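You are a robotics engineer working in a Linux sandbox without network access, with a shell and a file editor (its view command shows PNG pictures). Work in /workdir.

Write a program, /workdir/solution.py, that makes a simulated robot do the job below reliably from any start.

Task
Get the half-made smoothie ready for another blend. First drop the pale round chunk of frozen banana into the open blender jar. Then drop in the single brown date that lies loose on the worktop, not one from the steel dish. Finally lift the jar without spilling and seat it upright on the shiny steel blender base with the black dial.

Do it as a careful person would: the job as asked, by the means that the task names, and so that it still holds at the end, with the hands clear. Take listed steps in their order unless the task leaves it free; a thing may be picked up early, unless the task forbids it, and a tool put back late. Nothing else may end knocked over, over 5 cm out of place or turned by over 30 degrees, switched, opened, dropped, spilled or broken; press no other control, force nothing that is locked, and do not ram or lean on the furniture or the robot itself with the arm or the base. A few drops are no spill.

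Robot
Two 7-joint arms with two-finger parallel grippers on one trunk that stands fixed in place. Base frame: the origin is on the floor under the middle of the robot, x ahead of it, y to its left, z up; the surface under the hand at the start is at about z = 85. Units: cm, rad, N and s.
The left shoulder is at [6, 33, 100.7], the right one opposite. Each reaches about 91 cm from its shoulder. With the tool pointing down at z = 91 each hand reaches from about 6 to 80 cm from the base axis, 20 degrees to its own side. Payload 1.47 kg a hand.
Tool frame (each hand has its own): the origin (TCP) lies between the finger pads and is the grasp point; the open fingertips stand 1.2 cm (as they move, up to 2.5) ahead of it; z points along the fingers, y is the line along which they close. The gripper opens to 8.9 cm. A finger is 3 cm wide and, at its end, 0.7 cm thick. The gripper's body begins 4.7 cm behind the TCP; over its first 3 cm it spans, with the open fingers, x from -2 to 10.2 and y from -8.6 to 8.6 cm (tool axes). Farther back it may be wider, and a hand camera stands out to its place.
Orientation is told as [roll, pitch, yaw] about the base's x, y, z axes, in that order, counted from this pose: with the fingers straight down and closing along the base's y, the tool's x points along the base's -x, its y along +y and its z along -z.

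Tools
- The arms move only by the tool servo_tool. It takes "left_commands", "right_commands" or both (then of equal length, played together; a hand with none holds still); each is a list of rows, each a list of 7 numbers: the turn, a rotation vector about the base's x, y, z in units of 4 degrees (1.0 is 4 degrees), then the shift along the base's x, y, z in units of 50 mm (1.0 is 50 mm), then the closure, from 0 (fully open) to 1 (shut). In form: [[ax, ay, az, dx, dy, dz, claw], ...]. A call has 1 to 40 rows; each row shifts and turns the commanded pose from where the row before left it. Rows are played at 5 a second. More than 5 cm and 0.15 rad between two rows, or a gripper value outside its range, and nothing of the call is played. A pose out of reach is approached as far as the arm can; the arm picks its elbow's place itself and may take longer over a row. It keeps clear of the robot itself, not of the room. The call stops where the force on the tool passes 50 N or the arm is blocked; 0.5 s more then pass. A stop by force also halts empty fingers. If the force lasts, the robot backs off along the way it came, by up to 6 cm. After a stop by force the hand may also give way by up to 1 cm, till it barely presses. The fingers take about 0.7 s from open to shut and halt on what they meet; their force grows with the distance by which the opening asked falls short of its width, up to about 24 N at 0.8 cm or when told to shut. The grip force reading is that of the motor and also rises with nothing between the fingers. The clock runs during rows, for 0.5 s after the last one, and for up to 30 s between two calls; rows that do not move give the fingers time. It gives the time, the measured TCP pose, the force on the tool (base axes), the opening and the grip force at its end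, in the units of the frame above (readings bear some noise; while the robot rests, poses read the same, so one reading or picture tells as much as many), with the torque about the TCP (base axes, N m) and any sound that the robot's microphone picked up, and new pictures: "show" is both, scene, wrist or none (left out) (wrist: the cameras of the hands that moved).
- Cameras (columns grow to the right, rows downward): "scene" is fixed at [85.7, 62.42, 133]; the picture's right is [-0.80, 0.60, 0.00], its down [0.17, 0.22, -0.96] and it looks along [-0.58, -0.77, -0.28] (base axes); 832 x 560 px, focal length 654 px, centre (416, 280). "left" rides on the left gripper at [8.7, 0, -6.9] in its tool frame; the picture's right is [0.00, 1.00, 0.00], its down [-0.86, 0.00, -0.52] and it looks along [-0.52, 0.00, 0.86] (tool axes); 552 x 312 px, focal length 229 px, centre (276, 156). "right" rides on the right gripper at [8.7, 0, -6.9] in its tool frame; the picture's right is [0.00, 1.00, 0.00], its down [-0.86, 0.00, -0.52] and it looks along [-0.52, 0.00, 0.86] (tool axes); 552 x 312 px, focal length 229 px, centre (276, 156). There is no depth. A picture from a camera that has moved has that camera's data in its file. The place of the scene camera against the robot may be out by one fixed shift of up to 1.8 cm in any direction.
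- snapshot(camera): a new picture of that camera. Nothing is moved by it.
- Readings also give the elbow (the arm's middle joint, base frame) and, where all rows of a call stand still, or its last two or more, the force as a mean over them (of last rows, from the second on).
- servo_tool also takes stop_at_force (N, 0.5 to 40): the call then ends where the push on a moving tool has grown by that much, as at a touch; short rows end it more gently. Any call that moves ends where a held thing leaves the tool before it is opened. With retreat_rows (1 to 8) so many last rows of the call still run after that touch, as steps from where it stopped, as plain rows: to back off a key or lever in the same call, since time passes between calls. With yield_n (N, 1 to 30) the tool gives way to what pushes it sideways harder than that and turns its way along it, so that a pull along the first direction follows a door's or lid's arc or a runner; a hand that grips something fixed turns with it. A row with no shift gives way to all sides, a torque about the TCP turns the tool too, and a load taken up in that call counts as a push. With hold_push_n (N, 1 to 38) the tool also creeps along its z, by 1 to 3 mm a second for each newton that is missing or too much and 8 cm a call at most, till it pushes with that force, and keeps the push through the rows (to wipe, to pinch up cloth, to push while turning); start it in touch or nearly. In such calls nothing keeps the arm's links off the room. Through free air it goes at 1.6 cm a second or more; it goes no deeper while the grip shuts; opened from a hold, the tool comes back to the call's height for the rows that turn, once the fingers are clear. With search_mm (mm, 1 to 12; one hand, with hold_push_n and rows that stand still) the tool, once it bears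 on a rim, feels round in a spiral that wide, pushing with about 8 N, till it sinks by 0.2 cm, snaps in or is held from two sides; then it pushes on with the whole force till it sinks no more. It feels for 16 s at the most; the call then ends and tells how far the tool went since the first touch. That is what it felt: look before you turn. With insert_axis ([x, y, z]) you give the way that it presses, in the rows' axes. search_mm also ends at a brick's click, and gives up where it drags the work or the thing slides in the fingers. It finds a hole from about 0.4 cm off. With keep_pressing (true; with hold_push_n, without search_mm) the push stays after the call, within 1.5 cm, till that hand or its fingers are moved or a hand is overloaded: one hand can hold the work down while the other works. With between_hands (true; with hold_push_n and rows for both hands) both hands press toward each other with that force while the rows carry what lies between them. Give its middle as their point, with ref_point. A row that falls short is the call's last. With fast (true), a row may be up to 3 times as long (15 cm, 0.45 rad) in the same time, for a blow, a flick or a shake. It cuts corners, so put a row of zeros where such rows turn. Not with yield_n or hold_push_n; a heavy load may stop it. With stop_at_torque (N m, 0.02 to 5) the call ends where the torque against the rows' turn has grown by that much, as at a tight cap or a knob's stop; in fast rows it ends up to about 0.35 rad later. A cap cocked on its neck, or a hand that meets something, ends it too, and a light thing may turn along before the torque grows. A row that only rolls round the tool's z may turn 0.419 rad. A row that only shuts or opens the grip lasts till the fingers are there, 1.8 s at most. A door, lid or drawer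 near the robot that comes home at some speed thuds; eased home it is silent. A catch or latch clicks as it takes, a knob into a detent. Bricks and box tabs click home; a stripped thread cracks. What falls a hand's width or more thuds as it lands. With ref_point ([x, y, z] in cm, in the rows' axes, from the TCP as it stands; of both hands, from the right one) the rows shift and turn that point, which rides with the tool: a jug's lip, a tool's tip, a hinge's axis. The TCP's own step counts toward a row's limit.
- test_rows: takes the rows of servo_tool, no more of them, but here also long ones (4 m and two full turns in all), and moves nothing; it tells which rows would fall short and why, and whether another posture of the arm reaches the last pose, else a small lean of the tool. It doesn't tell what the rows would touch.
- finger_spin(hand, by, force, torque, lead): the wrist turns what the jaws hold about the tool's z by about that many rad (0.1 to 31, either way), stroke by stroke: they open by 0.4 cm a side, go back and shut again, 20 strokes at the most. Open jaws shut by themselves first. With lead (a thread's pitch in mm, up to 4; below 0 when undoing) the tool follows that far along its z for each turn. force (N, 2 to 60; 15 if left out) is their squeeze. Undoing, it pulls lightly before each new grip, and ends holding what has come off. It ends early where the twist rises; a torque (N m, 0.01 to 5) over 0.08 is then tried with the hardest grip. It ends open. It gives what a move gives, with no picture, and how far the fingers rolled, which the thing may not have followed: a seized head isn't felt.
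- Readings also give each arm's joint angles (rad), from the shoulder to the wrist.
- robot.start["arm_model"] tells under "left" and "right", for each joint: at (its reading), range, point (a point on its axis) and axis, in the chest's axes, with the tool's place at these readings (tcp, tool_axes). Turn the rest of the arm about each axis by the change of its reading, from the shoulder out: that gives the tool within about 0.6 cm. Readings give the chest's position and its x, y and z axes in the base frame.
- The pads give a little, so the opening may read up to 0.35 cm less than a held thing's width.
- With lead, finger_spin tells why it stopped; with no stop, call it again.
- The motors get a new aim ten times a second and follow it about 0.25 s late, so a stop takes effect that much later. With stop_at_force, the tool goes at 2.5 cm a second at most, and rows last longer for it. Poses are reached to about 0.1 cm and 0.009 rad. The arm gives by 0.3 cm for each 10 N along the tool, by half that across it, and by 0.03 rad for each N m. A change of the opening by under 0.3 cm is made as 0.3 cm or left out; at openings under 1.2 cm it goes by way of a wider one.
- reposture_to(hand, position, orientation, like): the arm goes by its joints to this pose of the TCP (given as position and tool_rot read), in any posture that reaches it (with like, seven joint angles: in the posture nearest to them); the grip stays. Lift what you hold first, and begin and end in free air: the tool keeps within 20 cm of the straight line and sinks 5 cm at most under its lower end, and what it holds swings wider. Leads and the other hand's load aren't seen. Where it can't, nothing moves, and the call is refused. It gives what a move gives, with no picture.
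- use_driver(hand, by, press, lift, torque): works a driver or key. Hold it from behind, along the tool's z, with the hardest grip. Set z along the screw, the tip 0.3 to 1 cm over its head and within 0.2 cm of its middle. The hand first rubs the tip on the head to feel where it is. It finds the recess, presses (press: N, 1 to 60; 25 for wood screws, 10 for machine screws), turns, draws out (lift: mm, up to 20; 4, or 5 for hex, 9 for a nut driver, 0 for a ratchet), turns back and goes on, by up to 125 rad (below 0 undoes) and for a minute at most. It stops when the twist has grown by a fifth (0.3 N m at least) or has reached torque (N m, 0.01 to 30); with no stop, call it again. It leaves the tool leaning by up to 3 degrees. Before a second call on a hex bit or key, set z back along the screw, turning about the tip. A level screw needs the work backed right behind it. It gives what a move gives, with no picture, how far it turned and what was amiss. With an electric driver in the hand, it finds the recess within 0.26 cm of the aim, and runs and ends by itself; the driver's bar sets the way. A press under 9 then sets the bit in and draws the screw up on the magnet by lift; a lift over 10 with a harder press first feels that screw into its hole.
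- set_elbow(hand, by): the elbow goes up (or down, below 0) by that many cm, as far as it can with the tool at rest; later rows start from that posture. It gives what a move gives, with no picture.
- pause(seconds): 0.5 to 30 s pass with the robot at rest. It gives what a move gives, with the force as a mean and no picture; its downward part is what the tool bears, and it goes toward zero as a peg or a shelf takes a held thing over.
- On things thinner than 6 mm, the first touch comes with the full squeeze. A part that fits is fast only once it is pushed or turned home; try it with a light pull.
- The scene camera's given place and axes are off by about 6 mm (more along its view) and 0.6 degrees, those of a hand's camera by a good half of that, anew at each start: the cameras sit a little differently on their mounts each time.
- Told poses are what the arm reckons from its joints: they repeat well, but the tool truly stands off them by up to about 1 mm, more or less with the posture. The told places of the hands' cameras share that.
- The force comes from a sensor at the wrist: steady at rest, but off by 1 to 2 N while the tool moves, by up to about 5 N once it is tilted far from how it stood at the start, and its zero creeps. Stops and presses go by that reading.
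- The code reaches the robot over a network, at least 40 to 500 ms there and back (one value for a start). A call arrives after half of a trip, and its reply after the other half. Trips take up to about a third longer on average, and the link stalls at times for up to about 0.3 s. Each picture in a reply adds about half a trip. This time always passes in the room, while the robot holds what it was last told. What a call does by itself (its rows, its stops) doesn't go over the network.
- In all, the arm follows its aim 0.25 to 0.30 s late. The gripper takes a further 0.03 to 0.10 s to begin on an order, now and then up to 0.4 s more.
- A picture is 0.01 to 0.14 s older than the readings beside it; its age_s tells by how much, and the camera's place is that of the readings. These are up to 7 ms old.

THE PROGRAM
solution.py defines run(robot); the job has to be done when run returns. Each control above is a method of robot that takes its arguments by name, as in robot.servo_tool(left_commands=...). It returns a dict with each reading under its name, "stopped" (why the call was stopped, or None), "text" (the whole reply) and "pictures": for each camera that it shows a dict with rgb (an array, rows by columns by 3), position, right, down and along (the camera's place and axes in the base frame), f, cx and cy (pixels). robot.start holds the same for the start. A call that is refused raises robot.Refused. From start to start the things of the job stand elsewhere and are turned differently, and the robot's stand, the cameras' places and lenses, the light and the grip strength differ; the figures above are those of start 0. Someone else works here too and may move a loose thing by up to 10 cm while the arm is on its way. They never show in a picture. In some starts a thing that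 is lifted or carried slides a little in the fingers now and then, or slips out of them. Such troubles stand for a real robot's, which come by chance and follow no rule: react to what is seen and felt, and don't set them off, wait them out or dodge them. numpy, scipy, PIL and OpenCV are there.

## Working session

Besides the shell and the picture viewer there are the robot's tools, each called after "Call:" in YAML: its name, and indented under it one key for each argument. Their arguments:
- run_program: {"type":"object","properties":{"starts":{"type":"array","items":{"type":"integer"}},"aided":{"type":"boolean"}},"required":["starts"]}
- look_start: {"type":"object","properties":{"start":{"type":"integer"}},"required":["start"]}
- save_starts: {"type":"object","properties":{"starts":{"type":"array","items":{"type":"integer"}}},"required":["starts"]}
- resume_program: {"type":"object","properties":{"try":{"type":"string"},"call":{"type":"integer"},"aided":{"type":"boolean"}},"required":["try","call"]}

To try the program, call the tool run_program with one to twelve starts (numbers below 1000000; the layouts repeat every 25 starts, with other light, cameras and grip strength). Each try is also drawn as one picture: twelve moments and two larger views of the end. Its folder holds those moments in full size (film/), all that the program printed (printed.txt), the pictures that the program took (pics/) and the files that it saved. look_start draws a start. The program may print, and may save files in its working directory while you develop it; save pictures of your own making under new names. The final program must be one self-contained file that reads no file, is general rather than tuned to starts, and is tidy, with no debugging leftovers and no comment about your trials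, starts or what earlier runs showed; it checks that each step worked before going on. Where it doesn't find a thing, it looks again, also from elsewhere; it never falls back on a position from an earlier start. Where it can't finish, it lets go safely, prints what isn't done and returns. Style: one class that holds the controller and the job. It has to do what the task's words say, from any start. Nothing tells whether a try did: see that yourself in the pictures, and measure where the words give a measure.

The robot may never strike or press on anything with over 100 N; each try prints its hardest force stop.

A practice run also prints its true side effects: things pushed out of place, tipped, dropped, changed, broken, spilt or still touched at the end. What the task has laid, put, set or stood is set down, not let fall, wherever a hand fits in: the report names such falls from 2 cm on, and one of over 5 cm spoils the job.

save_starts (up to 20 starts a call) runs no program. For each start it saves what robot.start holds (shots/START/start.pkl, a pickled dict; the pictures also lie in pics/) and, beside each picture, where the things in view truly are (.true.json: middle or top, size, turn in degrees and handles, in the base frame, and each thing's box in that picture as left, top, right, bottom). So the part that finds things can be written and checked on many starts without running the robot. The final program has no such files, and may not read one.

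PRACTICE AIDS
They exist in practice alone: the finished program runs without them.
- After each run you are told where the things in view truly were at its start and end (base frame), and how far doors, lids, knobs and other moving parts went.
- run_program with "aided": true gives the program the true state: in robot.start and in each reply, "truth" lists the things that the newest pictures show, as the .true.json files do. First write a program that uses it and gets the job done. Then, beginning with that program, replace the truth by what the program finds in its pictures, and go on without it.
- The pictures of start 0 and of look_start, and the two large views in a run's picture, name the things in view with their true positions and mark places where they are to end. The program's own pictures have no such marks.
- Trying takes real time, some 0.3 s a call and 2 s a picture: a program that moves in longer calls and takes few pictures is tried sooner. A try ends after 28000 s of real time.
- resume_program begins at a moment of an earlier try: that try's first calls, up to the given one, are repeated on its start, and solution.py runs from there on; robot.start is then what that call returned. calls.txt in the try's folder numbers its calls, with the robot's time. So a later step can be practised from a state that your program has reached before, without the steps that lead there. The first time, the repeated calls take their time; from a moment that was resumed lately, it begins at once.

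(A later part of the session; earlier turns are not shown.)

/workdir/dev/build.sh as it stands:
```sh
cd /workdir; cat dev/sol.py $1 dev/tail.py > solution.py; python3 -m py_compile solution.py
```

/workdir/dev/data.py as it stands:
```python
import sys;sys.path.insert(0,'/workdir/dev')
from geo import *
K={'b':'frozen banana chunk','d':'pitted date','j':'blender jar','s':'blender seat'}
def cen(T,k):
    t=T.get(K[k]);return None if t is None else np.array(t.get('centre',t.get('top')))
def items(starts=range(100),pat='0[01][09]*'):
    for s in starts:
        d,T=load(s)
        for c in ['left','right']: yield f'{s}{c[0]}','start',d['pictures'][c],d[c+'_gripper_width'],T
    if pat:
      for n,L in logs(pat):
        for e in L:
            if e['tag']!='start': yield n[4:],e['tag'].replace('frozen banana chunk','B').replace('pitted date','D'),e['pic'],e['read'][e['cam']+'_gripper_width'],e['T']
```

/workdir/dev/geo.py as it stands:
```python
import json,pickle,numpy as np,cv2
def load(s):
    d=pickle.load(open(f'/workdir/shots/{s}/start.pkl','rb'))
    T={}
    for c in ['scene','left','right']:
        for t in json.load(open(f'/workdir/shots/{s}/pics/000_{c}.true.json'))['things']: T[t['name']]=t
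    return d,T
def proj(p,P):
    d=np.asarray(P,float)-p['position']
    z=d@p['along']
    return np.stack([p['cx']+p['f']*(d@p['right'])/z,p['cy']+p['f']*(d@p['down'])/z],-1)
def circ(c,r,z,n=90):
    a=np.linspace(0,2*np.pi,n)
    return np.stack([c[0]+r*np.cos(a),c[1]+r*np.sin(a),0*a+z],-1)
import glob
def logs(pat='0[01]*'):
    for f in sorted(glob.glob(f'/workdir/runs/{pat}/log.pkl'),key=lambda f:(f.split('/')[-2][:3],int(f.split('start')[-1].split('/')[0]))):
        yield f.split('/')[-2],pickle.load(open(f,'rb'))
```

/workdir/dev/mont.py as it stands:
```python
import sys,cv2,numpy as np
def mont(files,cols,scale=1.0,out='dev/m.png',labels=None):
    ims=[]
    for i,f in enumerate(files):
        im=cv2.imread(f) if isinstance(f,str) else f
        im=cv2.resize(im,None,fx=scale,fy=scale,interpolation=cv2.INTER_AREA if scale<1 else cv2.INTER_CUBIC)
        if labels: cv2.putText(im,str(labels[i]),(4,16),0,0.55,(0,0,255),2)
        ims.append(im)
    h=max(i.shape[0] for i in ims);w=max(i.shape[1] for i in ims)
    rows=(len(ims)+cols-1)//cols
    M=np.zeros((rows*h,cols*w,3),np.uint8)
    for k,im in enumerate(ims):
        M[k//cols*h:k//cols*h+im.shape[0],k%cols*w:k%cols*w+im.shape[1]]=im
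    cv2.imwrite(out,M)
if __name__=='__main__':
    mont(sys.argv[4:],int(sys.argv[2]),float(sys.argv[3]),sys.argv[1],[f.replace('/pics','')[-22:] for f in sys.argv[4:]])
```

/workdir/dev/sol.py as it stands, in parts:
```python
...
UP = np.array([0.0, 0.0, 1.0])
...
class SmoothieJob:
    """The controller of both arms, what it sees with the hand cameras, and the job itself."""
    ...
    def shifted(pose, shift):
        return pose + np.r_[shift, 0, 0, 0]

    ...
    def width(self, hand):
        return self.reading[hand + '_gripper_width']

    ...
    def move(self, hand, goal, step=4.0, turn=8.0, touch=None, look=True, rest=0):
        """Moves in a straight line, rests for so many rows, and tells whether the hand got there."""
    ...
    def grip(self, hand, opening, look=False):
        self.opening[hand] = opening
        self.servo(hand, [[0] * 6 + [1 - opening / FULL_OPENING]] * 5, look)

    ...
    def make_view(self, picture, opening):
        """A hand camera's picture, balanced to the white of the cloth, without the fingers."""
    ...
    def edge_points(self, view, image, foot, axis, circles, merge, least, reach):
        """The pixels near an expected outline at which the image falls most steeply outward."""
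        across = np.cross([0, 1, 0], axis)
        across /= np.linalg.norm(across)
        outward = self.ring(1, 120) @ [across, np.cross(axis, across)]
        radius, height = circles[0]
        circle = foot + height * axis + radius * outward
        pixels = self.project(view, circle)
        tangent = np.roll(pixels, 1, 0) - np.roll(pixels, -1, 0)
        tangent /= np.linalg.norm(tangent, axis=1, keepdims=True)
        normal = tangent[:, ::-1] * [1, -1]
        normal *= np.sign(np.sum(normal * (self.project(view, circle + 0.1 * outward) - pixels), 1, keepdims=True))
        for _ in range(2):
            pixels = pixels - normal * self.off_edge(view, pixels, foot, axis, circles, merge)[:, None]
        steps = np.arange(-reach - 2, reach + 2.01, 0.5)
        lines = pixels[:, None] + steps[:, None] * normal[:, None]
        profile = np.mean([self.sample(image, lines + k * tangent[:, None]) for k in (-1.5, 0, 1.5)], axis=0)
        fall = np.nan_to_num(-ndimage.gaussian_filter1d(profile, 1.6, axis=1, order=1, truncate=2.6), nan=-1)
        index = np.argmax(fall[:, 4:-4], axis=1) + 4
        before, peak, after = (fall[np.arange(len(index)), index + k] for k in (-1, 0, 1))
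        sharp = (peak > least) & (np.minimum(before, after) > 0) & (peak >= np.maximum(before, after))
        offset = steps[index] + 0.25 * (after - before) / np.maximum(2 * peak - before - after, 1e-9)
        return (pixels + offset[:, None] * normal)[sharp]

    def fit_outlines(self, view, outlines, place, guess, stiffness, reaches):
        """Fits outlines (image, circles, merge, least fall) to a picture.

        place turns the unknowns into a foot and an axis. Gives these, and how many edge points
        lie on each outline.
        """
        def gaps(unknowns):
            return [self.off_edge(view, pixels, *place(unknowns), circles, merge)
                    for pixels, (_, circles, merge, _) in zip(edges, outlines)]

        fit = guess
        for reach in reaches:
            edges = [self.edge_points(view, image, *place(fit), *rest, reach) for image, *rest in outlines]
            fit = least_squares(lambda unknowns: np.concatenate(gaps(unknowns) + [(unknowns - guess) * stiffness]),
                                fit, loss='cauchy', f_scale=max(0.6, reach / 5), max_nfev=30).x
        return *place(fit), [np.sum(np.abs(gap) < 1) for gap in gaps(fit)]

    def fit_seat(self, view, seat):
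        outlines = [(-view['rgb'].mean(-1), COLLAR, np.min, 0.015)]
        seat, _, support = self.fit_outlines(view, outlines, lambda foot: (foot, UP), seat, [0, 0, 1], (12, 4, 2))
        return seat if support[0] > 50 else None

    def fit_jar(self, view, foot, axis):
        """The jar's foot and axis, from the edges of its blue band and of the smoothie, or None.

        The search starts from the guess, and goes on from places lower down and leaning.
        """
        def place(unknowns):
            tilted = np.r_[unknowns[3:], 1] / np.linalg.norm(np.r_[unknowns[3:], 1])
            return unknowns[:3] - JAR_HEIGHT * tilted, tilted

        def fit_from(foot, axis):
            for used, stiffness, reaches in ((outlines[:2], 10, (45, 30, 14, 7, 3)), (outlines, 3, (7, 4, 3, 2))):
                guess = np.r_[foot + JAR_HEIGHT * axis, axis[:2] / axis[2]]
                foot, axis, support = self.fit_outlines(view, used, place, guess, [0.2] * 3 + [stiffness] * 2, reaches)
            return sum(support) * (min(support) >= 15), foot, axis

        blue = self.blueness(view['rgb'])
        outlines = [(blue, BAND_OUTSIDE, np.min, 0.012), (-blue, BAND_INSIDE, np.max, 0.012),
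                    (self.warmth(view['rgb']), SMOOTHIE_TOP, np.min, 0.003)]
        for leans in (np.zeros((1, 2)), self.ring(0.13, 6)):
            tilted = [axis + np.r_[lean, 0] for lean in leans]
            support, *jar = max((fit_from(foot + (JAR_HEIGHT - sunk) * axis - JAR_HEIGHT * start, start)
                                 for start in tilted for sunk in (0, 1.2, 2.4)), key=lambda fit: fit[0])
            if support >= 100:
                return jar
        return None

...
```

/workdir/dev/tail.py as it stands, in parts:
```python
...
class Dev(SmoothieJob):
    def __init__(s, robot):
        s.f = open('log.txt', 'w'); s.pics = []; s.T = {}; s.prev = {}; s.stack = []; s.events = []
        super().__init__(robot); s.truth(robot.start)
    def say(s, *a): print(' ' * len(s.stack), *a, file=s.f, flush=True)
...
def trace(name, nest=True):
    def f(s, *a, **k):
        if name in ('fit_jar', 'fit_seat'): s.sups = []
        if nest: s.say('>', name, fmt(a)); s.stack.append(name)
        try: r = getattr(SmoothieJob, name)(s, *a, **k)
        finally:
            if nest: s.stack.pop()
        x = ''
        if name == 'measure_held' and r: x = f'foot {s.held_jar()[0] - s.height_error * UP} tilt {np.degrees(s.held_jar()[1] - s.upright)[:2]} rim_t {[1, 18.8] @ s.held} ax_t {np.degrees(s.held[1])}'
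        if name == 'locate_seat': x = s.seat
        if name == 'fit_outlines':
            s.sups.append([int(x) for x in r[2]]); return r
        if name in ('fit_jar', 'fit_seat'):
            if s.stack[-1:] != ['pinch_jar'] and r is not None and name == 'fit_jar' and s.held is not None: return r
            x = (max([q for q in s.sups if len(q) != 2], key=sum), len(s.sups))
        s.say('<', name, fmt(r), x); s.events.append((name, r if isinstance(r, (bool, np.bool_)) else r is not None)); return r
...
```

Call:
run_program:
  starts: [10,0,1,4,5,6,8,9,11,12,14,16]
  aided: true

```text
start 10: the program ran to its end; ended at 184 s after 63 calls; force stops 0; side effects: none; picture: runs/015_start10/film.png
truly, at the start (base frame, cm): frozen banana chunk middle [39.4, 30.7, 86.2], turned -122.0 degrees; blender jar middle [50.5, 5.9, 94.4], turned 170.0 degrees; pitted date middle [40.0, -21.2, 85.8], turned -122.0 degrees; blender seat top [73.8, 6.9, 97.4], turned -90.0 degrees
truly, at the end (base frame, cm): blender jar middle [73.7, 6.9, 106.8], turned 171.0 degrees; blender seat top [73.8, 6.9, 97.4], turned -90.0 degrees
truly, parts that move: blender drive coupling turns from 0 (shut) to 360 (open) degrees: 0 at the start, 0 to 0 on the way, -0 at the end; blender speed dial turns from 0 (shut) to 100 (open) degrees: 0 at the start, 0 to 0 on the way, 0 at the end; left cupboard door turns from 0 (shut) to 108 (open) degrees: 0 at the start, 0 to 0 on the way, 0 at the end; right cupboard door turns from 0 (shut) to 108 (open) degrees: 0 at the start, 0 to 0 on the way, 0 at the end; food processor dial turns from 0 (shut) to 60 (open) degrees: 0 at the start, 0 to 0 on the way, 0 at the end
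Done: the banana and the date are in the jar, and the jar is seated on its base.
t 184.0 {'find': '4/4', 'pick_up': '2/2', 'release_in_jar': '2/2', 'pinch_jar': '2/2', 'bring_jar_over_seat': '1/2', 'lower': '2/2', 'measure_held': '11/11'}

start 0: the program ran to its end; ended at 157 s after 51 calls; force stops 0; side effects: none; picture: runs/015_start0/film.png
truly, at the start (base frame, cm): frozen banana chunk middle [34.3, 20.9, 86.2], turned 88.0 degrees; blender jar middle [47.2, 12.4, 94.4], turned 128.0 degrees; pitted date middle [51.4, -16.6, 85.8], turned -65.0 degrees; blender seat top [68.8, 11.9, 97.4], turned -90.0 degrees
truly, at the end (base frame, cm): blender jar middle [68.8, 11.9, 106.8], turned 129.0 degrees; plastic milk jug middle [66.1, 40.5, 92.5], turned 120.0 degrees
truly, parts that move: blender drive coupling turns from 0 (shut) to 360 (open) degrees: 0 at the start, 0 to 0 on the way, 0 at the end; blender speed dial turns from 0 (shut) to 100 (open) degrees: 0 at the start, 0 to 0 on the way, 0 at the end; left cupboard door turns from 0 (shut) to 108 (open) degrees: 0 at the start, 0 to 0 on the way, 0 at the end; microwave door turns from 0 (shut) to 100 (open) degrees: 0 at the start, 0 to 0 on the way, 0 at the end; food processor dial turns from 0 (shut) to 60 (open) degrees: 0 at the start, 0 to 0 on the way, 0 at the end
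Done: the banana and the date are in the jar, and the jar is seated on its base.
t 156.3 {'find': '4/4', 'pick_up': '2/2', 'release_in_jar': '2/2', 'pinch_jar': '1/1', 'bring_jar_over_seat': '1/1', 'lower': '1/1', 'measure_held': '7/7'}

start 1: the program ran to its end; ended at 156 s after 51 calls; force stops 0; side effects: none; picture: runs/015_start1/film.png
truly, at the start (base frame, cm): frozen banana chunk middle [51.0, 24.2, 86.2], turned 141.0 degrees; blender jar middle [45.9, -4.4, 94.4], turned 45.0 degrees; pitted date middle [53.8, -34.8, 85.8], turned 0.0 degrees; blender seat top [68.8, 11.9, 97.4], turned -90.0 degrees
truly, at the end (base frame, cm): blender jar middle [68.7, 12.0, 106.8], turned 46.0 degrees; blender seat top [68.8, 11.9, 97.4], turned -90.0 degrees; plastic milk jug middle [66.1, 40.5, 92.5], turned 120.0 degrees
truly, parts that move: blender drive coupling turns from 0 (shut) to 360 (open) degrees: 0 at the start, 0 to 0 on the way, -0 at the end; blender speed dial turns from 0 (shut) to 100 (open) degrees: 0 at the start, 0 to 0 on the way, 0 at the end; microwave power dial turns from 0 (shut) to 180 (open) degrees: 180 at the start, 180 to 180 on the way, 180 at the end; microwave door turns from 0 (shut) to 100 (open) degrees: 0 at the start, 0 to 0 on the way, 0 at the end; microwave timer dial turns from 0 (shut) to 300 (open) degrees: 0 at the start, 0 to 0 on the way, 0 at the end; food processor dial turns from 0 (shut) to 60 (open) degrees: 0 at the start, 0 to 0 on the way, 0 at the end
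Done: the banana and the date are in the jar, and the jar is seated on its base.
t 156.2 {'find': '4/4', 'pick_up': '2/2', 'release_in_jar': '2/2', 'pinch_jar': '1/1', 'bring_jar_over_seat': '1/1', 'lower': '1/1', 'measure_held': '7/7'}

start 4: the program ran to its end; ended at 168 s after 53 calls; force stops 0; side effects: none; picture: runs/015_start4/film.png
truly, at the start (base frame, cm): frozen banana chunk middle [44.7, 36.5, 86.2], turned -47.0 degrees; blender jar middle [40.7, 12.4, 94.4], turned -125.0 degrees; pitted date middle [36.5, -14.1, 85.8], turned 130.0 degrees; blender seat top [68.8, 6.9, 97.4], turned -90.0 degrees
truly, at the end (base frame, cm): blender jar middle [68.7, 7.0, 106.8], turned -120.0 degrees; plastic milk jug middle [66.1, 35.5, 92.5], turned 120.0 degrees; tall glass middle [64.0, 48.0, 91.8], turned -90.0 degrees
truly, parts that move: blender drive coupling turns from 0 (shut) to 360 (open) degrees: 0 at the start, 0 to 0 on the way, 0 at the end; blender speed dial turns from 0 (shut) to 100 (open) degrees: 0 at the start, 0 to 0 on the way, 0 at the end; food processor dial turns from 0 (shut) to 60 (open) degrees: 0 at the start, 0 to 0 on the way, 0 at the end
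Done: the banana and the date are in the jar, and the jar is seated on its base.
t 167.9 {'find': '4/4', 'pick_up': '2/2', 'release_in_jar': '2/2', 'pinch_jar': '1/1', 'bring_jar_over_seat': '1/1', 'lower': '1/1', 'measure_held': '8/8'}

start 5: the program ran to its end; ended at 169 s after 52 calls; force stops 0; side effects: none; picture: runs/015_start5/film.png
truly, at the start (base frame, cm): frozen banana chunk middle [36.0, 18.0, 86.2], turned 85.0 degrees; blender jar middle [54.3, -17.2, 94.4], turned -72.0 degrees; pitted date middle [35.9, -18.6, 85.8], turned -84.0 degrees; blender seat top [68.8, 1.9, 97.4], turned -90.0 degrees; blender drive coupling middle [68.8, 1.9, 96.8], turned to 0.0 degrees (shut 0.0, open 360.0); blender speed dial middle [61.7, -2.9, 89.0], turned to 0.0 degrees (shut 0.0, open 100.0)
truly, at the end (base frame, cm): blender jar middle [68.8, 2.1, 106.8], turned -69.0 degrees; plastic milk jug middle [66.1, 30.5, 92.5], turned 120.0 degrees; tall glass middle [64.0, 43.0, 91.8], turned -90.0 degrees
truly, parts that move: blender drive coupling turns from 0 (shut) to 360 (open) degrees: 0 at the start, 0 to 0 on the way, 0 at the end; blender speed dial turns from 0 (shut) to 100 (open) degrees: 0 at the start, 0 to 0 on the way, 0 at the end; microwave door turns from 0 (shut) to 100 (open) degrees: 0 at the start, 0 to 0 on the way, 0 at the end; right cupboard door turns from 0 (shut) to 108 (open) degrees: 0 at the start, 0 to 0 on the way, 0 at the end; food processor dial turns from 0 (shut) to 60 (open) degrees: 0 at the start, 0 to 0 on the way, 0 at the end
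Done: the banana and the date are in the jar, and the jar is seated on its base.
t 168.3 {'find': '4/4', 'pick_up': '2/2', 'release_in_jar': '2/2', 'pinch_jar': '1/1', 'bring_jar_over_seat': '1/1', 'lower': '1/1', 'measure_held': '9/9'}

start 6: the program ran to its end; ended at 167 s after 50 calls; force stops 0; side effects: none; picture: runs/015_start6/film.png
truly, at the start (base frame, cm): frozen banana chunk middle [52.6, 14.2, 86.2], turned -73.0 degrees; blender jar middle [39.3, 2.4, 94.4], turned 55.0 degrees; pitted date middle [53.6, -46.4, 85.8], turned -94.0 degrees; blender seat top [68.8, 6.9, 97.4], turned -90.0 degrees; blender drive coupling middle [68.8, 6.9, 96.8], turned to 0.0 degrees (shut 0.0, open 360.0); blender speed dial middle [61.7, 2.1, 89.0], turned to 0.0 degrees (shut 0.0, open 100.0); blender base middle [68.8, 6.9, 91.9], turned -90.0 degrees
truly, at the end (base frame, cm): blender jar middle [68.7, 6.9, 106.8], turned 53.0 degrees; plastic milk jug middle [66.1, 35.5, 92.5], turned 120.0 degrees; tall glass middle [64.0, 48.0, 91.8], turned -90.0 degrees
truly, parts that move: blender drive coupling turns from 0 (shut) to 360 (open) degrees: 0 at the start, 0 to 0 on the way, -0 at the end; blender speed dial turns from 0 (shut) to 100 (open) degrees: 0 at the start, 0 to 0 on the way, 0 at the end; microwave power dial turns from 0 (shut) to 180 (open) degrees: 180 at the start, 180 to 180 on the way, 180 at the end; microwave timer dial turns from 0 (shut) to 300 (open) degrees: 0 at the start, 0 to 0 on the way, 0 at the end; microwave door turns from 0 (shut) to 100 (open) degrees: 0 at the start, 0 to 0 on the way, 0 at the end; food processor dial turns from 0 (shut) to 60 (open) degrees: 0 at the start, 0 to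 0 on the way, 0 at the end
Done: the banana and the date are in the jar, and the jar is seated on its base.
t 166.6 {'find': '4/4', 'pick_up': '2/2', 'release_in_jar': '2/2', 'pinch_jar': '1/1', 'bring_jar_over_seat': '1/1', 'lower': '1/1', 'measure_held': '7/7'}

start 8: the program ran to its end; ended at 203 s after 68 calls; force stops 0; side effects: none; picture: runs/015_start8/film.png
truly, at the start (base frame, cm): frozen banana chunk middle [36.7, 24.6, 86.2], turned 87.0 degrees; blender jar middle [46.2, 10.5, 94.4], turned -113.0 degrees; pitted date middle [55.2, -24.4, 85.8], turned -147.0 degrees; blender seat top [68.8, 11.9, 97.4], turned -90.0 degrees; blender speed dial middle [61.7, 7.1, 89.0], turned to 0.0 degrees (shut 0.0, open 100.0)
truly, at the end (base frame, cm): blender jar middle [68.7, 11.8, 106.8], turned -117.0 degrees; plastic milk jug middle [66.1, 40.5, 92.5], turned 120.0 degrees
truly, parts that move: blender speed dial turns from 0 (shut) to 100 (open) degrees: 0 at the start, 0 to 0 on the way, 0 at the end; blender drive coupling turns from 0 (shut) to 360 (open) degrees: 0 at the start, 0 to 0 on the way, 0 at the end; food processor dial turns from 0 (shut) to 60 (open) degrees: 0 at the start, 0 to 0 on the way, 0 at the end; microwave door turns from 0 (shut) to 100 (open) degrees: 0 at the start, 0 to 0 on the way, 0 at the end; microwave power dial turns from 0 (shut) to 180 (open) degrees: 180 at the start, 180 to 180 on the way, 180 at the end; microwave timer dial turns from 0 (shut) to 300 (open) degrees: 0 at the start, 0 to 0 on the way, 0 at the end
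Done: the banana and the date are in the jar, and the jar is seated on its base.
t 202.7 {'find': '4/4', 'pick_up': '2/2', 'release_in_jar': '2/2', 'pinch_jar': '2/2', 'bring_jar_over_seat': '1/2', 'lower': '2/2', 'measure_held': '14/15'}

start 9: the program ran to its end; ended at 173 s after 57 calls; force stops 0; side effects: none; picture: runs/015_start9/film.png
truly, at the start (base frame, cm): frozen banana chunk middle [47.9, 28.0, 86.2], turned -167.0 degrees; blender jar middle [44.7, -5.2, 94.4], turned 8.0 degrees; pitted date middle [39.3, -29.3, 85.8], turned -18.0 degrees; blender seat top [73.8, 16.9, 97.4], turned -90.0 degrees
truly, at the end (base frame, cm): blender jar middle [73.7, 16.9, 106.8], turned 6.0 degrees
truly, parts that move: blender speed dial turns from 0 (shut) to 100 (open) degrees: 0 at the start, 0 to 0 on the way, 0 at the end; blender drive coupling turns from 0 (shut) to 360 (open) degrees: 0 at the start, 0 to 0 on the way, -0 at the end; microwave door turns from 0 (shut) to 100 (open) degrees: 0 at the start, 0 to 0 on the way, 0 at the end; food processor dial turns from 0 (shut) to 60 (open) degrees: 0 at the start, 0 to 0 on the way, 0 at the end; pulse button slides from 0 (shut) to 3 (open) mm: -0 at the start, -0 to -0 on the way, -0 at the end; left cupboard door turns from 0 (shut) to 108 (open) degrees: 0 at the start, 0 to 0 on the way, 0 at the end; right cupboard door turns from 0 (shut) to 108 (open) degrees: 0 at the start, 0 to 0 on the way, 0 at the end
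Done: the banana and the date are in the jar, and the jar is seated on its base.
t 173.1 {'find': '4/4', 'pick_up': '2/2', 'release_in_jar': '2/2', 'pinch_jar': '1/1', 'bring_jar_over_seat': '1/1', 'lower': '1/1', 'measure_held': '6/6'}

start 11: the program ran to its end; ended at 176 s after 53 calls; force stops 0; side effects: none; picture: runs/015_start11/film.png
truly, at the start (base frame, cm): frozen banana chunk middle [57.2, 46.3, 86.2], turned -88.0 degrees; blender jar middle [43.0, 4.4, 94.4], turned -98.0 degrees; pitted date middle [55.5, -35.5, 85.8], turned -13.0 degrees; blender seat top [73.8, 11.9, 97.4], turned -90.0 degrees
truly, at the end (base frame, cm): blender jar middle [73.7, 11.9, 106.8], turned -102.0 degrees; blender seat top [73.8, 11.9, 97.4], turned -90.0 degrees
truly, parts that move: blender speed dial turns from 0 (shut) to 100 (open) degrees: 0 at the start, 0 to 0 on the way, 0 at the end; blender drive coupling turns from 0 (shut) to 360 (open) degrees: 0 at the start, 0 to 0 on the way, -0 at the end; food processor dial turns from 0 (shut) to 60 (open) degrees: 0 at the start, 0 to 0 on the way, 0 at the end; pulse button slides from 0 (shut) to 3 (open) mm: -0 at the start, -0 to -0 on the way, -0 at the end; microwave power dial turns from 0 (shut) to 180 (open) degrees: 180 at the start, 180 to 180 on the way, 180 at the end; microwave door turns from 0 (shut) to 100 (open) degrees: 0 at the start, 0 to 0 on the way, 0 at the end; microwave timer dial turns from 0 (shut) to 300 (open) degrees: 0 at the start, 0 to 0 on the way, 0 at the end
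Done: the banana and the date are in the jar, and the jar is seated on its base.
t 176.0 {'find': '4/4', 'pick_up': '2/2', 'release_in_jar': '2/2', 'pinch_jar': '1/1', 'bring_jar_over_seat': '1/1', 'lower': '1/1', 'measure_held': '9/9'}

start 12: the program ran to its end; ended at 162 s after 55 calls; force stops 0; side effects: none; picture: runs/015_start12/film.png
truly, at the start (base frame, cm): frozen banana chunk middle [44.9, 38.9, 86.2], turned 134.0 degrees; blender jar middle [38.7, 3.5, 94.4], turned -69.0 degrees; pitted date middle [55.3, -7.2, 85.8], turned -121.0 degrees; blender seat top [68.8, 11.9, 97.4], turned -90.0 degrees; blender drive coupling middle [68.8, 11.9, 96.8], turned to 0.0 degrees (shut 0.0, open 360.0)
truly, at the end (base frame, cm): blender jar middle [68.8, 11.9, 106.8], turned -68.0 degrees; plastic milk jug middle [66.1, 40.5, 92.5], turned 120.0 degrees
truly, parts that move: blender drive coupling turns from 0 (shut) to 360 (open) degrees: 0 at the start, 0 to 0 on the way, -0 at the end; blender speed dial turns from 0 (shut) to 100 (open) degrees: 0 at the start, 0 to 0 on the way, 0 at the end; microwave door turns from 0 (shut) to 100 (open) degrees: 0 at the start, 0 to 0 on the way, 0 at the end; food processor dial turns from 0 (shut) to 60 (open) degrees: 0 at the start, 0 to 0 on the way, 0 at the end
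Done: the banana and the date are in the jar, and the jar is seated on its base.
t 162.1 {'find': '4/4', 'pick_up': '2/2', 'release_in_jar': '2/2', 'pinch_jar': '1/1', 'bring_jar_over_seat': '1/1', 'lower': '1/1', 'measure_held': '8/8'}

start 14: the program ran to its end; ended at 179 s after 59 calls; force stops 0; side effects: none; picture: runs/015_start14/film.png
truly, at the start (base frame, cm): frozen banana chunk middle [33.5, 41.8, 86.2], turned 89.0 degrees; blender jar middle [39.9, -0.4, 94.4], turned 60.0 degrees; pitted date middle [46.8, -15.7, 85.8], turned -16.0 degrees; blender seat top [68.8, 6.9, 97.4], turned -90.0 degrees; blender speed dial middle [61.7, 2.1, 89.0], turned to 0.0 degrees (shut 0.0, open 100.0); blender drive coupling middle [68.8, 6.9, 96.8], turned to 0.0 degrees (shut 0.0, open 360.0)
truly, at the end (base frame, cm): blender jar middle [68.9, 6.9, 106.8], turned 53.0 degrees; plastic milk jug middle [66.1, 35.5, 92.5], turned 120.0 degrees; tall glass middle [64.0, 48.0, 91.8], turned -90.0 degrees
truly, parts that move: blender speed dial turns from 0 (shut) to 100 (open) degrees: 0 at the start, 0 to 0 on the way, 0 at the end; blender drive coupling turns from 0 (shut) to 360 (open) degrees: 0 at the start, 0 to 0 on the way, 0 at the end; microwave door turns from 0 (shut) to 100 (open) degrees: 0 at the start, 0 to 0 on the way, 0 at the end; food processor dial turns from 0 (shut) to 60 (open) degrees: 0 at the start, 0 to 0 on the way, 0 at the end
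Done: the banana and the date are in the jar, and the jar is seated on its base.
t 178.6 {'find': '4/4', 'pick_up': '2/2', 'release_in_jar': '2/2', 'pinch_jar': '1/1', 'bring_jar_over_seat': '1/1', 'lower': '1/1', 'measure_held': '7/7'}

start 16: the program ran to its end; ended at 134 s after 51 calls; force stops 0; side effects: none; picture: runs/015_start16/film.png
truly, at the start (base frame, cm): frozen banana chunk middle [47.5, 21.6, 86.2], turned 156.0 degrees; blender jar middle [43.3, 2.5, 94.4], turned 83.0 degrees; pitted date middle [41.6, -41.0, 85.8], turned 49.0 degrees; blender seat top [68.8, 6.9, 97.4], turned -90.0 degrees
truly, at the end (base frame, cm): blender jar middle [68.8, 6.8, 106.8], turned 81.0 degrees; plastic milk jug middle [66.1, 35.5, 92.5], turned 120.0 degrees; tall glass middle [64.0, 48.0, 91.8], turned -90.0 degrees
truly, parts that move: blender drive coupling turns from 0 (shut) to 360 (open) degrees: 0 at the start, 0 to 0 on the way, -0 at the end; blender speed dial turns from 0 (shut) to 100 (open) degrees: 0 at the start, 0 to 0 on the way, 0 at the end; microwave door turns from 0 (shut) to 100 (open) degrees: 0 at the start, 0 to 0 on the way, 0 at the end; food processor dial turns from 0 (shut) to 60 (open) degrees: 0 at the start, 0 to 0 on the way, 0 at the end
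Done: the banana and the date are in the jar, and the jar is seated on its base.
t 133.9 {'find': '4/4', 'pick_up': '2/2', 'release_in_jar': '2/2', 'pinch_jar': '1/1', 'bring_jar_over_seat': '1/1', 'lower': '1/1', 'measure_held': '6/6'}
```

```bash
cd /workdir; cat > dev/stat.py <<'E'
import sys,glob,re,numpy as np
for f in sorted(glob.glob(f'/workdir/runs/{sys.argv[1]}/log.txt'),key=lambda f:(f.split('/')[-2][:3],int(f.split('start')[-1].split('/')[0]))):
    L=open(f).read().split('\n');out=[];t=0;prev=None;stack=[];pos={};t0=0;w=None
    for l in L:
        m=re.match(r'\s*\[([\d.]+)\]',l)
        if m:
            t=float(m[1]);w=float(re.search(r' w (\S+) ',l)[1])
            if 'left the tool' in l: out.append(f'LOST@{stack[-1]}')
            elif 'stopped' in l and 'lower' not in stack: out.append(f'stop@{stack[-1]}')
            for k,c in re.findall(r' ([BDJS])\[([^\]]*)\]',l):
                c=np.array(eval(c))
                if k in pos and abs(c[2]-pos[k][2])<0.5 and c[2]<{'J':95,'S':99}.get(k,87) and np.linalg.norm(c-pos[k])>0.8: out.append(f'{k} moved {np.linalg.norm(c-pos[k]):.1f}@{stack[-1]}')
                pos[k]=c
        m=re.match(r'(\s*)> (\w+)',l)
        if m: stack=stack[:len(m[1])-1]+[m[2]]
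        m=re.match(r'(\s*)< (\w+)',l)
        if m and stack and m[2]==stack[-1]: stack.pop()
        if '> pinch_jar' in l: prev=None
        if '< measure_held False' in l: out.append(f'unseen(w{w})@{stack[-1][:5]}')
        m=re.search(r'measure_held True foot \[(.*?)\] tilt \[(.*?)\] rim_t \[(.*?)\] ax_t \[(.*?)\]',l)
        if m:
            ft,tl,r,a=[np.array(x.split(),float) for x in m.groups()]
            if prev is None: t0=t
            elif np.linalg.norm(r-prev[0])>0.3 or np.linalg.norm(a-prev[1])>1.5: out.append(f'slide {np.linalg.norm(r-prev[0]):.1f}/{np.linalg.norm(a-prev[1]):.0f}deg z{ft[2]:.0f} t{t-t0:.0f} {stack[-1][:5]}')
            prev=r,a
        if 'Traceback' in l: out.append('CRASH')
    print(f.split('/')[-2],'; '.join(out))
E
python3 dev/stat.py '01[245]*'; awk '/> bring_jar/{f=1} f' runs/015_start8/log.txt | cut -c1-190 | head -24
```

```text
012_start2 slide 0.4/1deg z103 t4 bring
014_start3 slide 0.4/1deg z102 t12 bring
014_start7 
014_start10 slide 3.2/11deg z85 t3 bring; LOST@put_jar_back; slide 3.6/0deg z85 t25 lower; J moved 1.3@put_jar_back; J moved 0.9@put_jar_back; slide 2.0/1deg z101 t7 bring
014_start13 slide 0.4/1deg z88 t3 bring; slide 0.5/1deg z102 t7 bring
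014_start15 
014_start17 
014_start18 slide 0.4/0deg z88 t3 bring; slide 1.3/0deg z101 t14 bring
014_start20 slide 0.9/3deg z87 t3 bring
015_start0 
015_start1 slide 0.9/1deg z102 t9 bring
015_start4 
015_start5 slide 0.3/1deg z103 t6 bring
015_start6 
015_start8 slide 0.5/0deg z87 t2 bring; slide 0.4/2deg z103 t5 bring; unseen(w0.72)@bring; slide 0.6/1deg z102 t5 bring
015_start9 
015_start10 slide 2.2/2deg z85 t2 bring; slide 0.4/2deg z85 t5 lower
015_start11 
015_start12 slide 0.4/2deg z102 t9 bring
015_start14 slide 0.6/0deg z97 t19 lower
015_start16 slide 0.2/2deg z88 t2 bring
  > bring_jar_over_seat ()
   [135.9] #33 l [ 45.74  16.97 104.6    9.8   29.62 185.08] F [0.4, 0.6, -7.6] w 0.68 27.6  J[46.0, 10.9, 97.1] t2 y-115.0  
   < measure_held True foot [46.13 10.66 87.4 ] tilt [ 0.09 -0.21] rim_t [ 1.14  6.57 -1.12] ax_t [ 28.49   8.36 -49.  ]
   [138.8] #34 l [ 45.72  17.02 120.03  10.49  29.39 185.42] F [0.5, 0.4, -7.8] w 0.72 27.8  J[45.9, 10.9, 112.5] t1 y-116.0  
   < measure_held True foot [ 45.93  11.31 103.15] tilt [ 0.11 -1.25] rim_t [ 1.12  6.39 -1.46] ax_t [ 28.22  10.   -48.85]
   [142.4] #35 l [ 68.5   18.07 119.2   11.69  29.68 185.88] F [0.0, 0.4, -6.7] w 0.72 27.9  J[68.8, 11.8, 111.8] t0 y-116.0  
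   < fit_jar None ([33, 27, 37], 42)
   < measure_held False 
  < bring_jar_over_seat False 
  > put_jar_back ()
   [146.0] #36 l [ 68.58  18.15 119.69  12.2   29.39 185.99] F [0.3, 0.5, -7.2] w 0.72 27.6  J[68.8, 11.8, 112.3] t0 y-116.0  
   < measure_held True foot [ 68.77  12.02 102.87] tilt [0.29 0.03] rim_t [ 1.14  6.45 -1.34] ax_t [ 28.48  10.2  -48.66]
   [149.9] #37 l [ 46.08  16.98 119.64  12.2   29.34 185.99] F [0.7, 0.4, -7.2] w 0.72 27.8  J[46.3, 10.7, 112.3] t0 y-116.0  
   < measure_held True foot [ 46.37  11.09 102.94] tilt [-0.4  -0.34] rim_t [ 1.1   6.35 -1.52] ax_t [ 27.8   10.57 -48.97]
   [152.9] #38 l [ 46.06  16.69 106.68  12.55  29.11 186.16] F [0.2, 0.2, -7.1] w 0.72 28.0  J[46.2, 10.4, 99.3] t0 y-116.0  
   < measure_held True foot [46.45 10.93 90.04] tilt [-0.78 -0.49] rim_t [ 1.08  6.29 -1.57] ax_t [ 27.26  11.04 -49.17]
   [155.8] #39 l [ 46.16  16.67 102.69  13.01  28.3  186.51] F [0.4, 0.5, -7.3] w 0.72 27.8  J[46.2, 10.3, 95.4] t1 y-116.0  
   < measure_held True foot [46.16 10.55 86.02] tilt [0.73 0.37] rim_t [ 1.08  6.37 -1.46] ax_t [ 27.95  10.67 -48.86]
   > lower (82.00)
    [158.5] #40 l [ 46.21  16.72 101.76  13.18  28.42 186.57] F [0.4, 0.0, -5.7] w 0.72 28.1  J[46.3, 10.4, 94.5] t1 y-116.0 stopped in row 8 ( 
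    < measure_held True foot [46.27 10.57 85.1 ] tilt [0.49 0.52] rim_t [ 1.08  6.36 -1.46] ax_t [ 27.86  10.66 -48.92]
   < lower True 
  < put_jar_back None 
  [161.1] # l [ 46.16  16.67 101.79  12.89  28.42 186.51] F [0.5, 0.1, 0.1] w 4.4 0.0  J[46.2, 10.4, 94.4] t0 y-117.0  
```

```bash
cd /workdir; cat dev/showfit.py; grep -n "fit_jar\|measure_held" runs/015_start8/log.txt | head -5 | cut -c1-200; grep -h "< fit_jar (" runs/015_*/log.txt | sed 's/.*) (\[/[/' | paste -sd' ' | cut -c1-1500
```

```text
from data import *
from mont import mont
import sol,sys
from sol import *
np.set_printoptions(precision=2,suppress=True,linewidth=170)
J=sol.SmoothieJob.__new__(sol.SmoothieJob)
ims=[];lab=[]
for n,L in logs(sys.argv[1]):
    for i in map(int,sys.argv[2:]):
        e=L[i];v=J.make_view(e['pic'],e['read']['left_gripper_width']);f=cen(e['T'],'j')-[0,0,9.4]
        r=J.fit_jar(v,f,UP);print(i,f,r,e['pic'].get('age_s'))
        im=e['pic']['rgb'][...,::-1].copy()
        if r is not None:
            for rad,h in BAND_OUTSIDE+SMOOTHIE_TOP:
                a=r[1];e1=np.cross([0,1,0],a);e1/=np.linalg.norm(e1)
                for p in J.project(v,r[0]+h*a+J.ring(rad,50)@[e1,np.cross(a,e1)]): cv2.circle(im,tuple(np.round(p).astype(int)),1,(0,0,255),-1)
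        ims.append(im);lab.append(i)
mont(ims,3,1.1,'m1.png',lab)
111:    < fit_jar ([46.23 10.66 85.89],[0. 0. 1.]) ([83, 87, 69], 6)
113:    < fit_jar ([46.26 10.66 85.9 ],[0.   0.01 1.  ]) ([42, 41, 46], 6)
115:    < fit_jar ([46.05 10.82 85.95],[0.   0.01 1.  ]) ([32, 29, 49], 6)
116:    < measure_held True foot [46.05 10.82 85.05] tilt [-0.06  0.24] rim_t [ 1.24  6.33 -1.58] ax_t [ 28.4    8.84 -48.97]
121:   < measure_held True foot [46.13 10.66 87.4 ] tilt [ 0.09 -0.21] rim_t [ 1.14  6.57 -1.12] ax_t [ 28.49   8.36 -49.  ]
[83, 89, 70], 6) [46, 67, 51], 6) [34, 52, 56], 6) [90, 99, 80], 6) [90, 94, 81], 6) [41, 61, 55], 6) [31, 46, 52], 6) [90, 94, 76], 6) [85, 96, 82], 6) [57, 69, 55], 6) [45, 54, 50], 6) [86, 97, 78], 6) [67, 67, 63], 6) [51, 54, 52], 6) [91, 100, 82], 6) [89, 88, 78], 6) [38, 46, 54], 6) [29, 35, 54], 6) [91, 96, 78], 6) [86, 90, 82], 6) [48, 73, 61], 6) [36, 57, 53], 6) [93, 99, 84], 6) [92, 91, 80], 6) [43, 63, 62], 6) [27, 54, 48], 6) [91, 95, 88], 6) [88, 89, 85], 6) [40, 50, 52], 6) [30, 49, 55], 6) [94, 94, 81], 6) [74, 94, 73], 6) [52, 67, 59], 6) [23, 65, 36], 6) [96, 100, 83], 6) [89, 95, 74], 6) [54, 72, 59], 6) [48, 51, 65], 6) [93, 101, 83], 6) [88, 89, 82], 6) [39, 53, 52], 6) [31, 48, 45], 6) [88, 98, 92], 6) [83, 87, 69], 6) [42, 41, 46], 6) [32, 29, 49], 6) [83, 87, 77], 6) [40, 41, 49], 6) [34, 30, 52], 6) [88, 99, 82], 6) [86, 91, 71], 6) [42, 68, 55], 6) [35, 50, 45], 6) [89, 97, 81], 6)
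```

```bash
cd /workdir/dev; python3 showfit.py 015_start8 32 33 35 | cut -c1-200; python3 - <<'E'
from data import *
for n,L in logs('015*'):
    e=[e for e in L if 'bring' in e['tag']][0];print(n,e['pic']['f'],e['pic'].get('age_s'),end='; ')
E
```

```text
32 [46.  10.7 85. ] [array([46.05, 10.82, 85.95]), array([0.  , 0.01, 1.  ])] 0.047
33 [46.  10.9 87.7] [array([46.13, 10.67, 88.31]), array([0., 0., 1.])] 0.037
35 [ 68.8  11.8 102.4] None 0.02
015_start0 229.3 0.013; 015_start1 229.3 0.05; 015_start4 229.3 0.025; 015_start5 229.3 0.05; 015_start6 229.3 0.092; 015_start8 229.3 0.037; 015_start9 229.3 0.101; 015_start10 229.3 0.039; 015_start11 229.3 0.111; 015_start12 229.3 0.049; 015_start14 229.3 0.036; 015_start16 229.3 0.043; 
```

View /workdir/dev/m1.png

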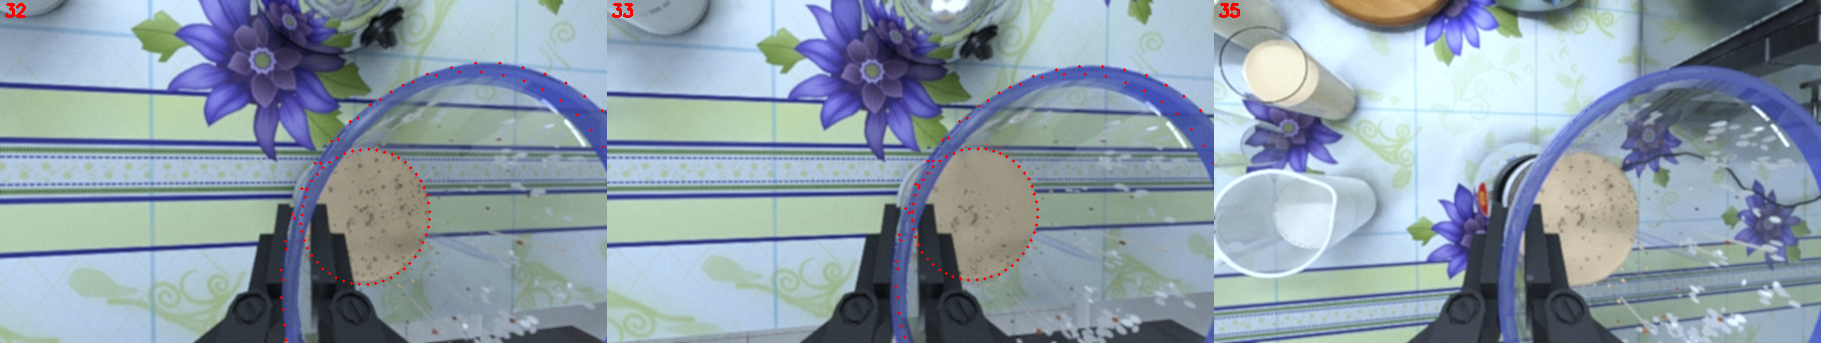

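```bash
cd /workdir; python3 - <<'E'
s=open('dev/sol.py').read()
s=s.replace('''        """The pixels near an expected outline at which the image falls most steeply outward."""
''','''        """The pixels near an expected outline at which the image falls most steeply outward.

        Also tells at how many places that outline is in view.
        """
''')
s=s.replace('''        return (pixels + offset[:, None] * normal)[sharp]
''','''        return (pixels + offset[:, None] * normal)[sharp], np.isfinite(profile).all(1).sum()
''')
s=s.replace('''        place turns the unknowns into a foot and an axis. Gives these, and how many edge points
        lie on each outline.
''','''        place turns the unknowns into a foot and an axis. Gives these, and for each outline the
        share of its visible part that lies on an edge.
''')
s=s.replace('''            edges = [self.edge_points(view, image, *place(fit), *rest, reach) for image, *rest in outlines]
''','''            edges, in_view = zip(*(self.edge_points(view, image, *place(fit), *rest, reach)
                                   for image, *rest in outlines))
''')
s=s.replace('''        return *place(fit), [np.sum(np.abs(gap) < 1) for gap in gaps(fit)]
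''','''        return *place(fit), np.array([np.sum(np.abs(gap) < 1) for gap in gaps(fit)]) / np.maximum(in_view, 30)
''')
s=s.replace("return seat if support[0] > 50 else None","return seat if support[0] > 0.5 else None")
s=s.replace("return sum(support) * (min(support) >= 15), foot, axis","return support.mean() * (support.min() > 0.25), foot, axis")
s=s.replace("if support >= 100:","if support > 0.7:")
open('dev/sol.py','w').write(s)
E
cat > dev/ev8.py <<'E'
from data import *
import sol,time,sys,os
from sol import *
np.set_printoptions(precision=2,suppress=True,linewidth=170)
class K(sol.SmoothieJob):
    def __init__(s): s.sup=[]
    def fit_outlines(s,*a):
        r=super().fit_outlines(*a)
        if len(r[2])==3: s.sup.append(r)
        return r
J=K()
rng=np.random.default_rng(0)
cases=[];good=[];wrong=[]
for n,L in [x for p in sys.argv[1:] for x in logs(p)]:
    for i,e in enumerate(L):
        if any(k in e['tag'] for k in ('jar lift','jar over','bring','put_jar','set_jar')) and 0.3<e['read']['left_gripper_width']<1.3:
            v=J.make_view(e['pic'],e['read']['left_gripper_width']);f=cen(e['T'],'j')-[0,0,9.4]
            J.sup=[];r=J.fit_jar(v,f+[0,0,1.],UP);b=max(J.sup,key=lambda q:sum(q[2]))
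            t=e['T']['blender jar'].get('tilt')
            if r is None: print('none',n,i,t,b[2]);continue
            d=r[0]+9.4*r[1]-cen(e['T'],'j');tl=np.degrees(np.arccos(r[1][2]))
            if np.abs(d).max()>1.2 or abs(tl-t)>2.5 or len(J.sup)>3: print('odd',n,i,t,tl,d,b[2],len(J.sup))
            cases.append((n+' '+str(i),v,r,np.array(e['read']['left_position'])));good.append(b[2])
good=np.array(good);print(len(cases),np.percentile(np.c_[good,good.mean(1)],[0,2,10,50],axis=0))
for sig in (8,):
    ok=0;bad=[];t0=time.time()
    for n,v,r,p in cases:
        R=Rotation.from_rotvec(rng.normal(size=3)*np.radians(sig));t=rng.normal(size=3)*[.3,.1,.2]+[0,0,rng.uniform(0,3.5)]
        J.sup=[];q=J.fit_jar(v,p+R.apply(r[0]-p)+t,R.apply(r[1]))
        wrong+=[(*x[2],x[2].mean(),np.linalg.norm(x[0]-r[0])) for x in J.sup if np.linalg.norm(x[0]-r[0])>0.3]
        if q is not None and np.linalg.norm(q[0]-r[0])<0.2: ok+=1
        else: bad.append((n,None if q is None else round(float(np.linalg.norm(q[0]-r[0])),2),max(J.sup,key=lambda q:sum(q[2]))[2],int(np.degrees(R.magnitude()))))
    print(sig,ok,len(cases),round((time.time()-t0)/len(cases),2),bad)
wrong=np.array(wrong);print(len(wrong));print(wrong[np.argsort(-wrong[:,3])[:12]])
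E
cd dev; python3 ev8.py '0[01][09]*' '01[245]*'
```

```text
none 009_start3 34 1 [0.83 0.47 0.62]
none 010_start10 32 11 [0.9  0.62 0.02]
none 010_start16 32 2 [0.55 0.73 0.79]
none 014_start20 30 2 [0.92 0.48 0.68]
192 [[0.59 0.49 0.34 0.7 ]
 [0.66 0.58 0.6  0.72]
 [0.78 0.69 0.68 0.76]
 [0.94 0.76 0.77 0.82]]
8 187 192 0.48 [('010_start12 32', None, array([0.21, 0.41, 0.48]), 25), ('010_start16 33', None, array([0.3 , 0.42, 0.2 ]), 30), ('014_start7 35', None, array([0.59, 0.38, 0.25]), 24), ('015_start11 34', None, array([0.46, 0.29, 0.11]), 18), ('015_start14 38', None, array([0.47, 0.2 , 0.26]), 14)]
443
[[ 0.87  0.29  0.33  0.49 19.43]
 [ 0.9   0.33  0.12  0.45 18.38]
 [ 0.78  0.42  0.12  0.44 17.87]
 [ 0.79  0.25  0.24  0.43 18.92]
 [ 0.79  0.25  0.24  0.43 18.92]
 [ 0.79  0.25  0.24  0.43 18.92]
 [ 0.41  0.61  0.25  0.42 16.7 ]
 [ 0.76  0.38  0.11  0.41 17.66]
 [ 0.59  0.38  0.25  0.41  5.03]
 [ 0.88  0.26  0.08  0.41 18.13]
 [ 0.59  0.38  0.24  0.41  5.03]
 [ 0.59  0.38  0.24  0.41  5.03]]
```

```bash
cd /workdir; sed -i 's/if support > 0.7:/if support > 0.58:/' dev/sol.py; sed -i "s/super().__init__(robot); s.truth(robot.start)/super().__init__(robot); s.say('[0.0] w 0 ', s.truth(robot.start))/; s/s.sups.append(\[int(x) for x in r\[2\]\])/s.sups.append([round(float(x), 2) for x in r[2]])/" dev/tail.py; cd dev; python3 - <<'E'
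from data import *
for n,L in logs('01[245]*'):
    s=int(n.split('start')[1]);d,T=load(s);out=[]
    for k in 'bdjs':
        c0=cen(T,k)
        for i,e in enumerate(L):
            c=cen(e['T'],k)
            if c is None or c0 is None: continue
            if abs(c[2]-c0[2])>0.6: break
            if np.linalg.norm(c-c0)>0.8: out.append((k,i,e['tag'],c0,c));break
    if out: print(n,out)
E
```

```text
(no output)
```

```bash
cd /workdir; cat > dev/x2.py <<'E'

_rel = SmoothieJob.release_in_jar
def _release(self, hand):
    n = self.__dict__.setdefault('nrel', 0); self.nrel += 1
    if n in (0, 2):
        k = int(abs(self.robot.start['left_position'][0]) * 100) % 3
        if k: self.move(hand, self.aim[hand] + [0, 0, 0, 0, (0, 35, -20)[k], 0], look=False)
        self.grip(hand, self.width(hand) + 0.8); self.grip(hand, 0)
    return _rel(self, hand)
SmoothieJob.release_in_jar = _release
_low = SmoothieJob.lower
def _lower(self, height, force=3.0):
    if height > 90 and not self.__dict__.get('dropped'):
        self.dropped = True
        k = int(abs(self.robot.start['left_position'][1]) * 100)
        off = np.r_[np.cos(k), np.sin(k), 0] * (0.3, 0.5, 0.8, 1.2)[k % 4]
        print('drop offset', off)
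        self.move('left', self.shifted(self.aim['left'], off), look=False)
        self.grip('left', 1.4); self.move('left', self.shifted(self.aim['left'], 5 * UP), step=2, look=False); self.grip('left', 0)
    return _low(self, height, force)
SmoothieJob.lower = _lower
E
sh dev/build.sh dev/x2.py
```

```text
(no output)
```

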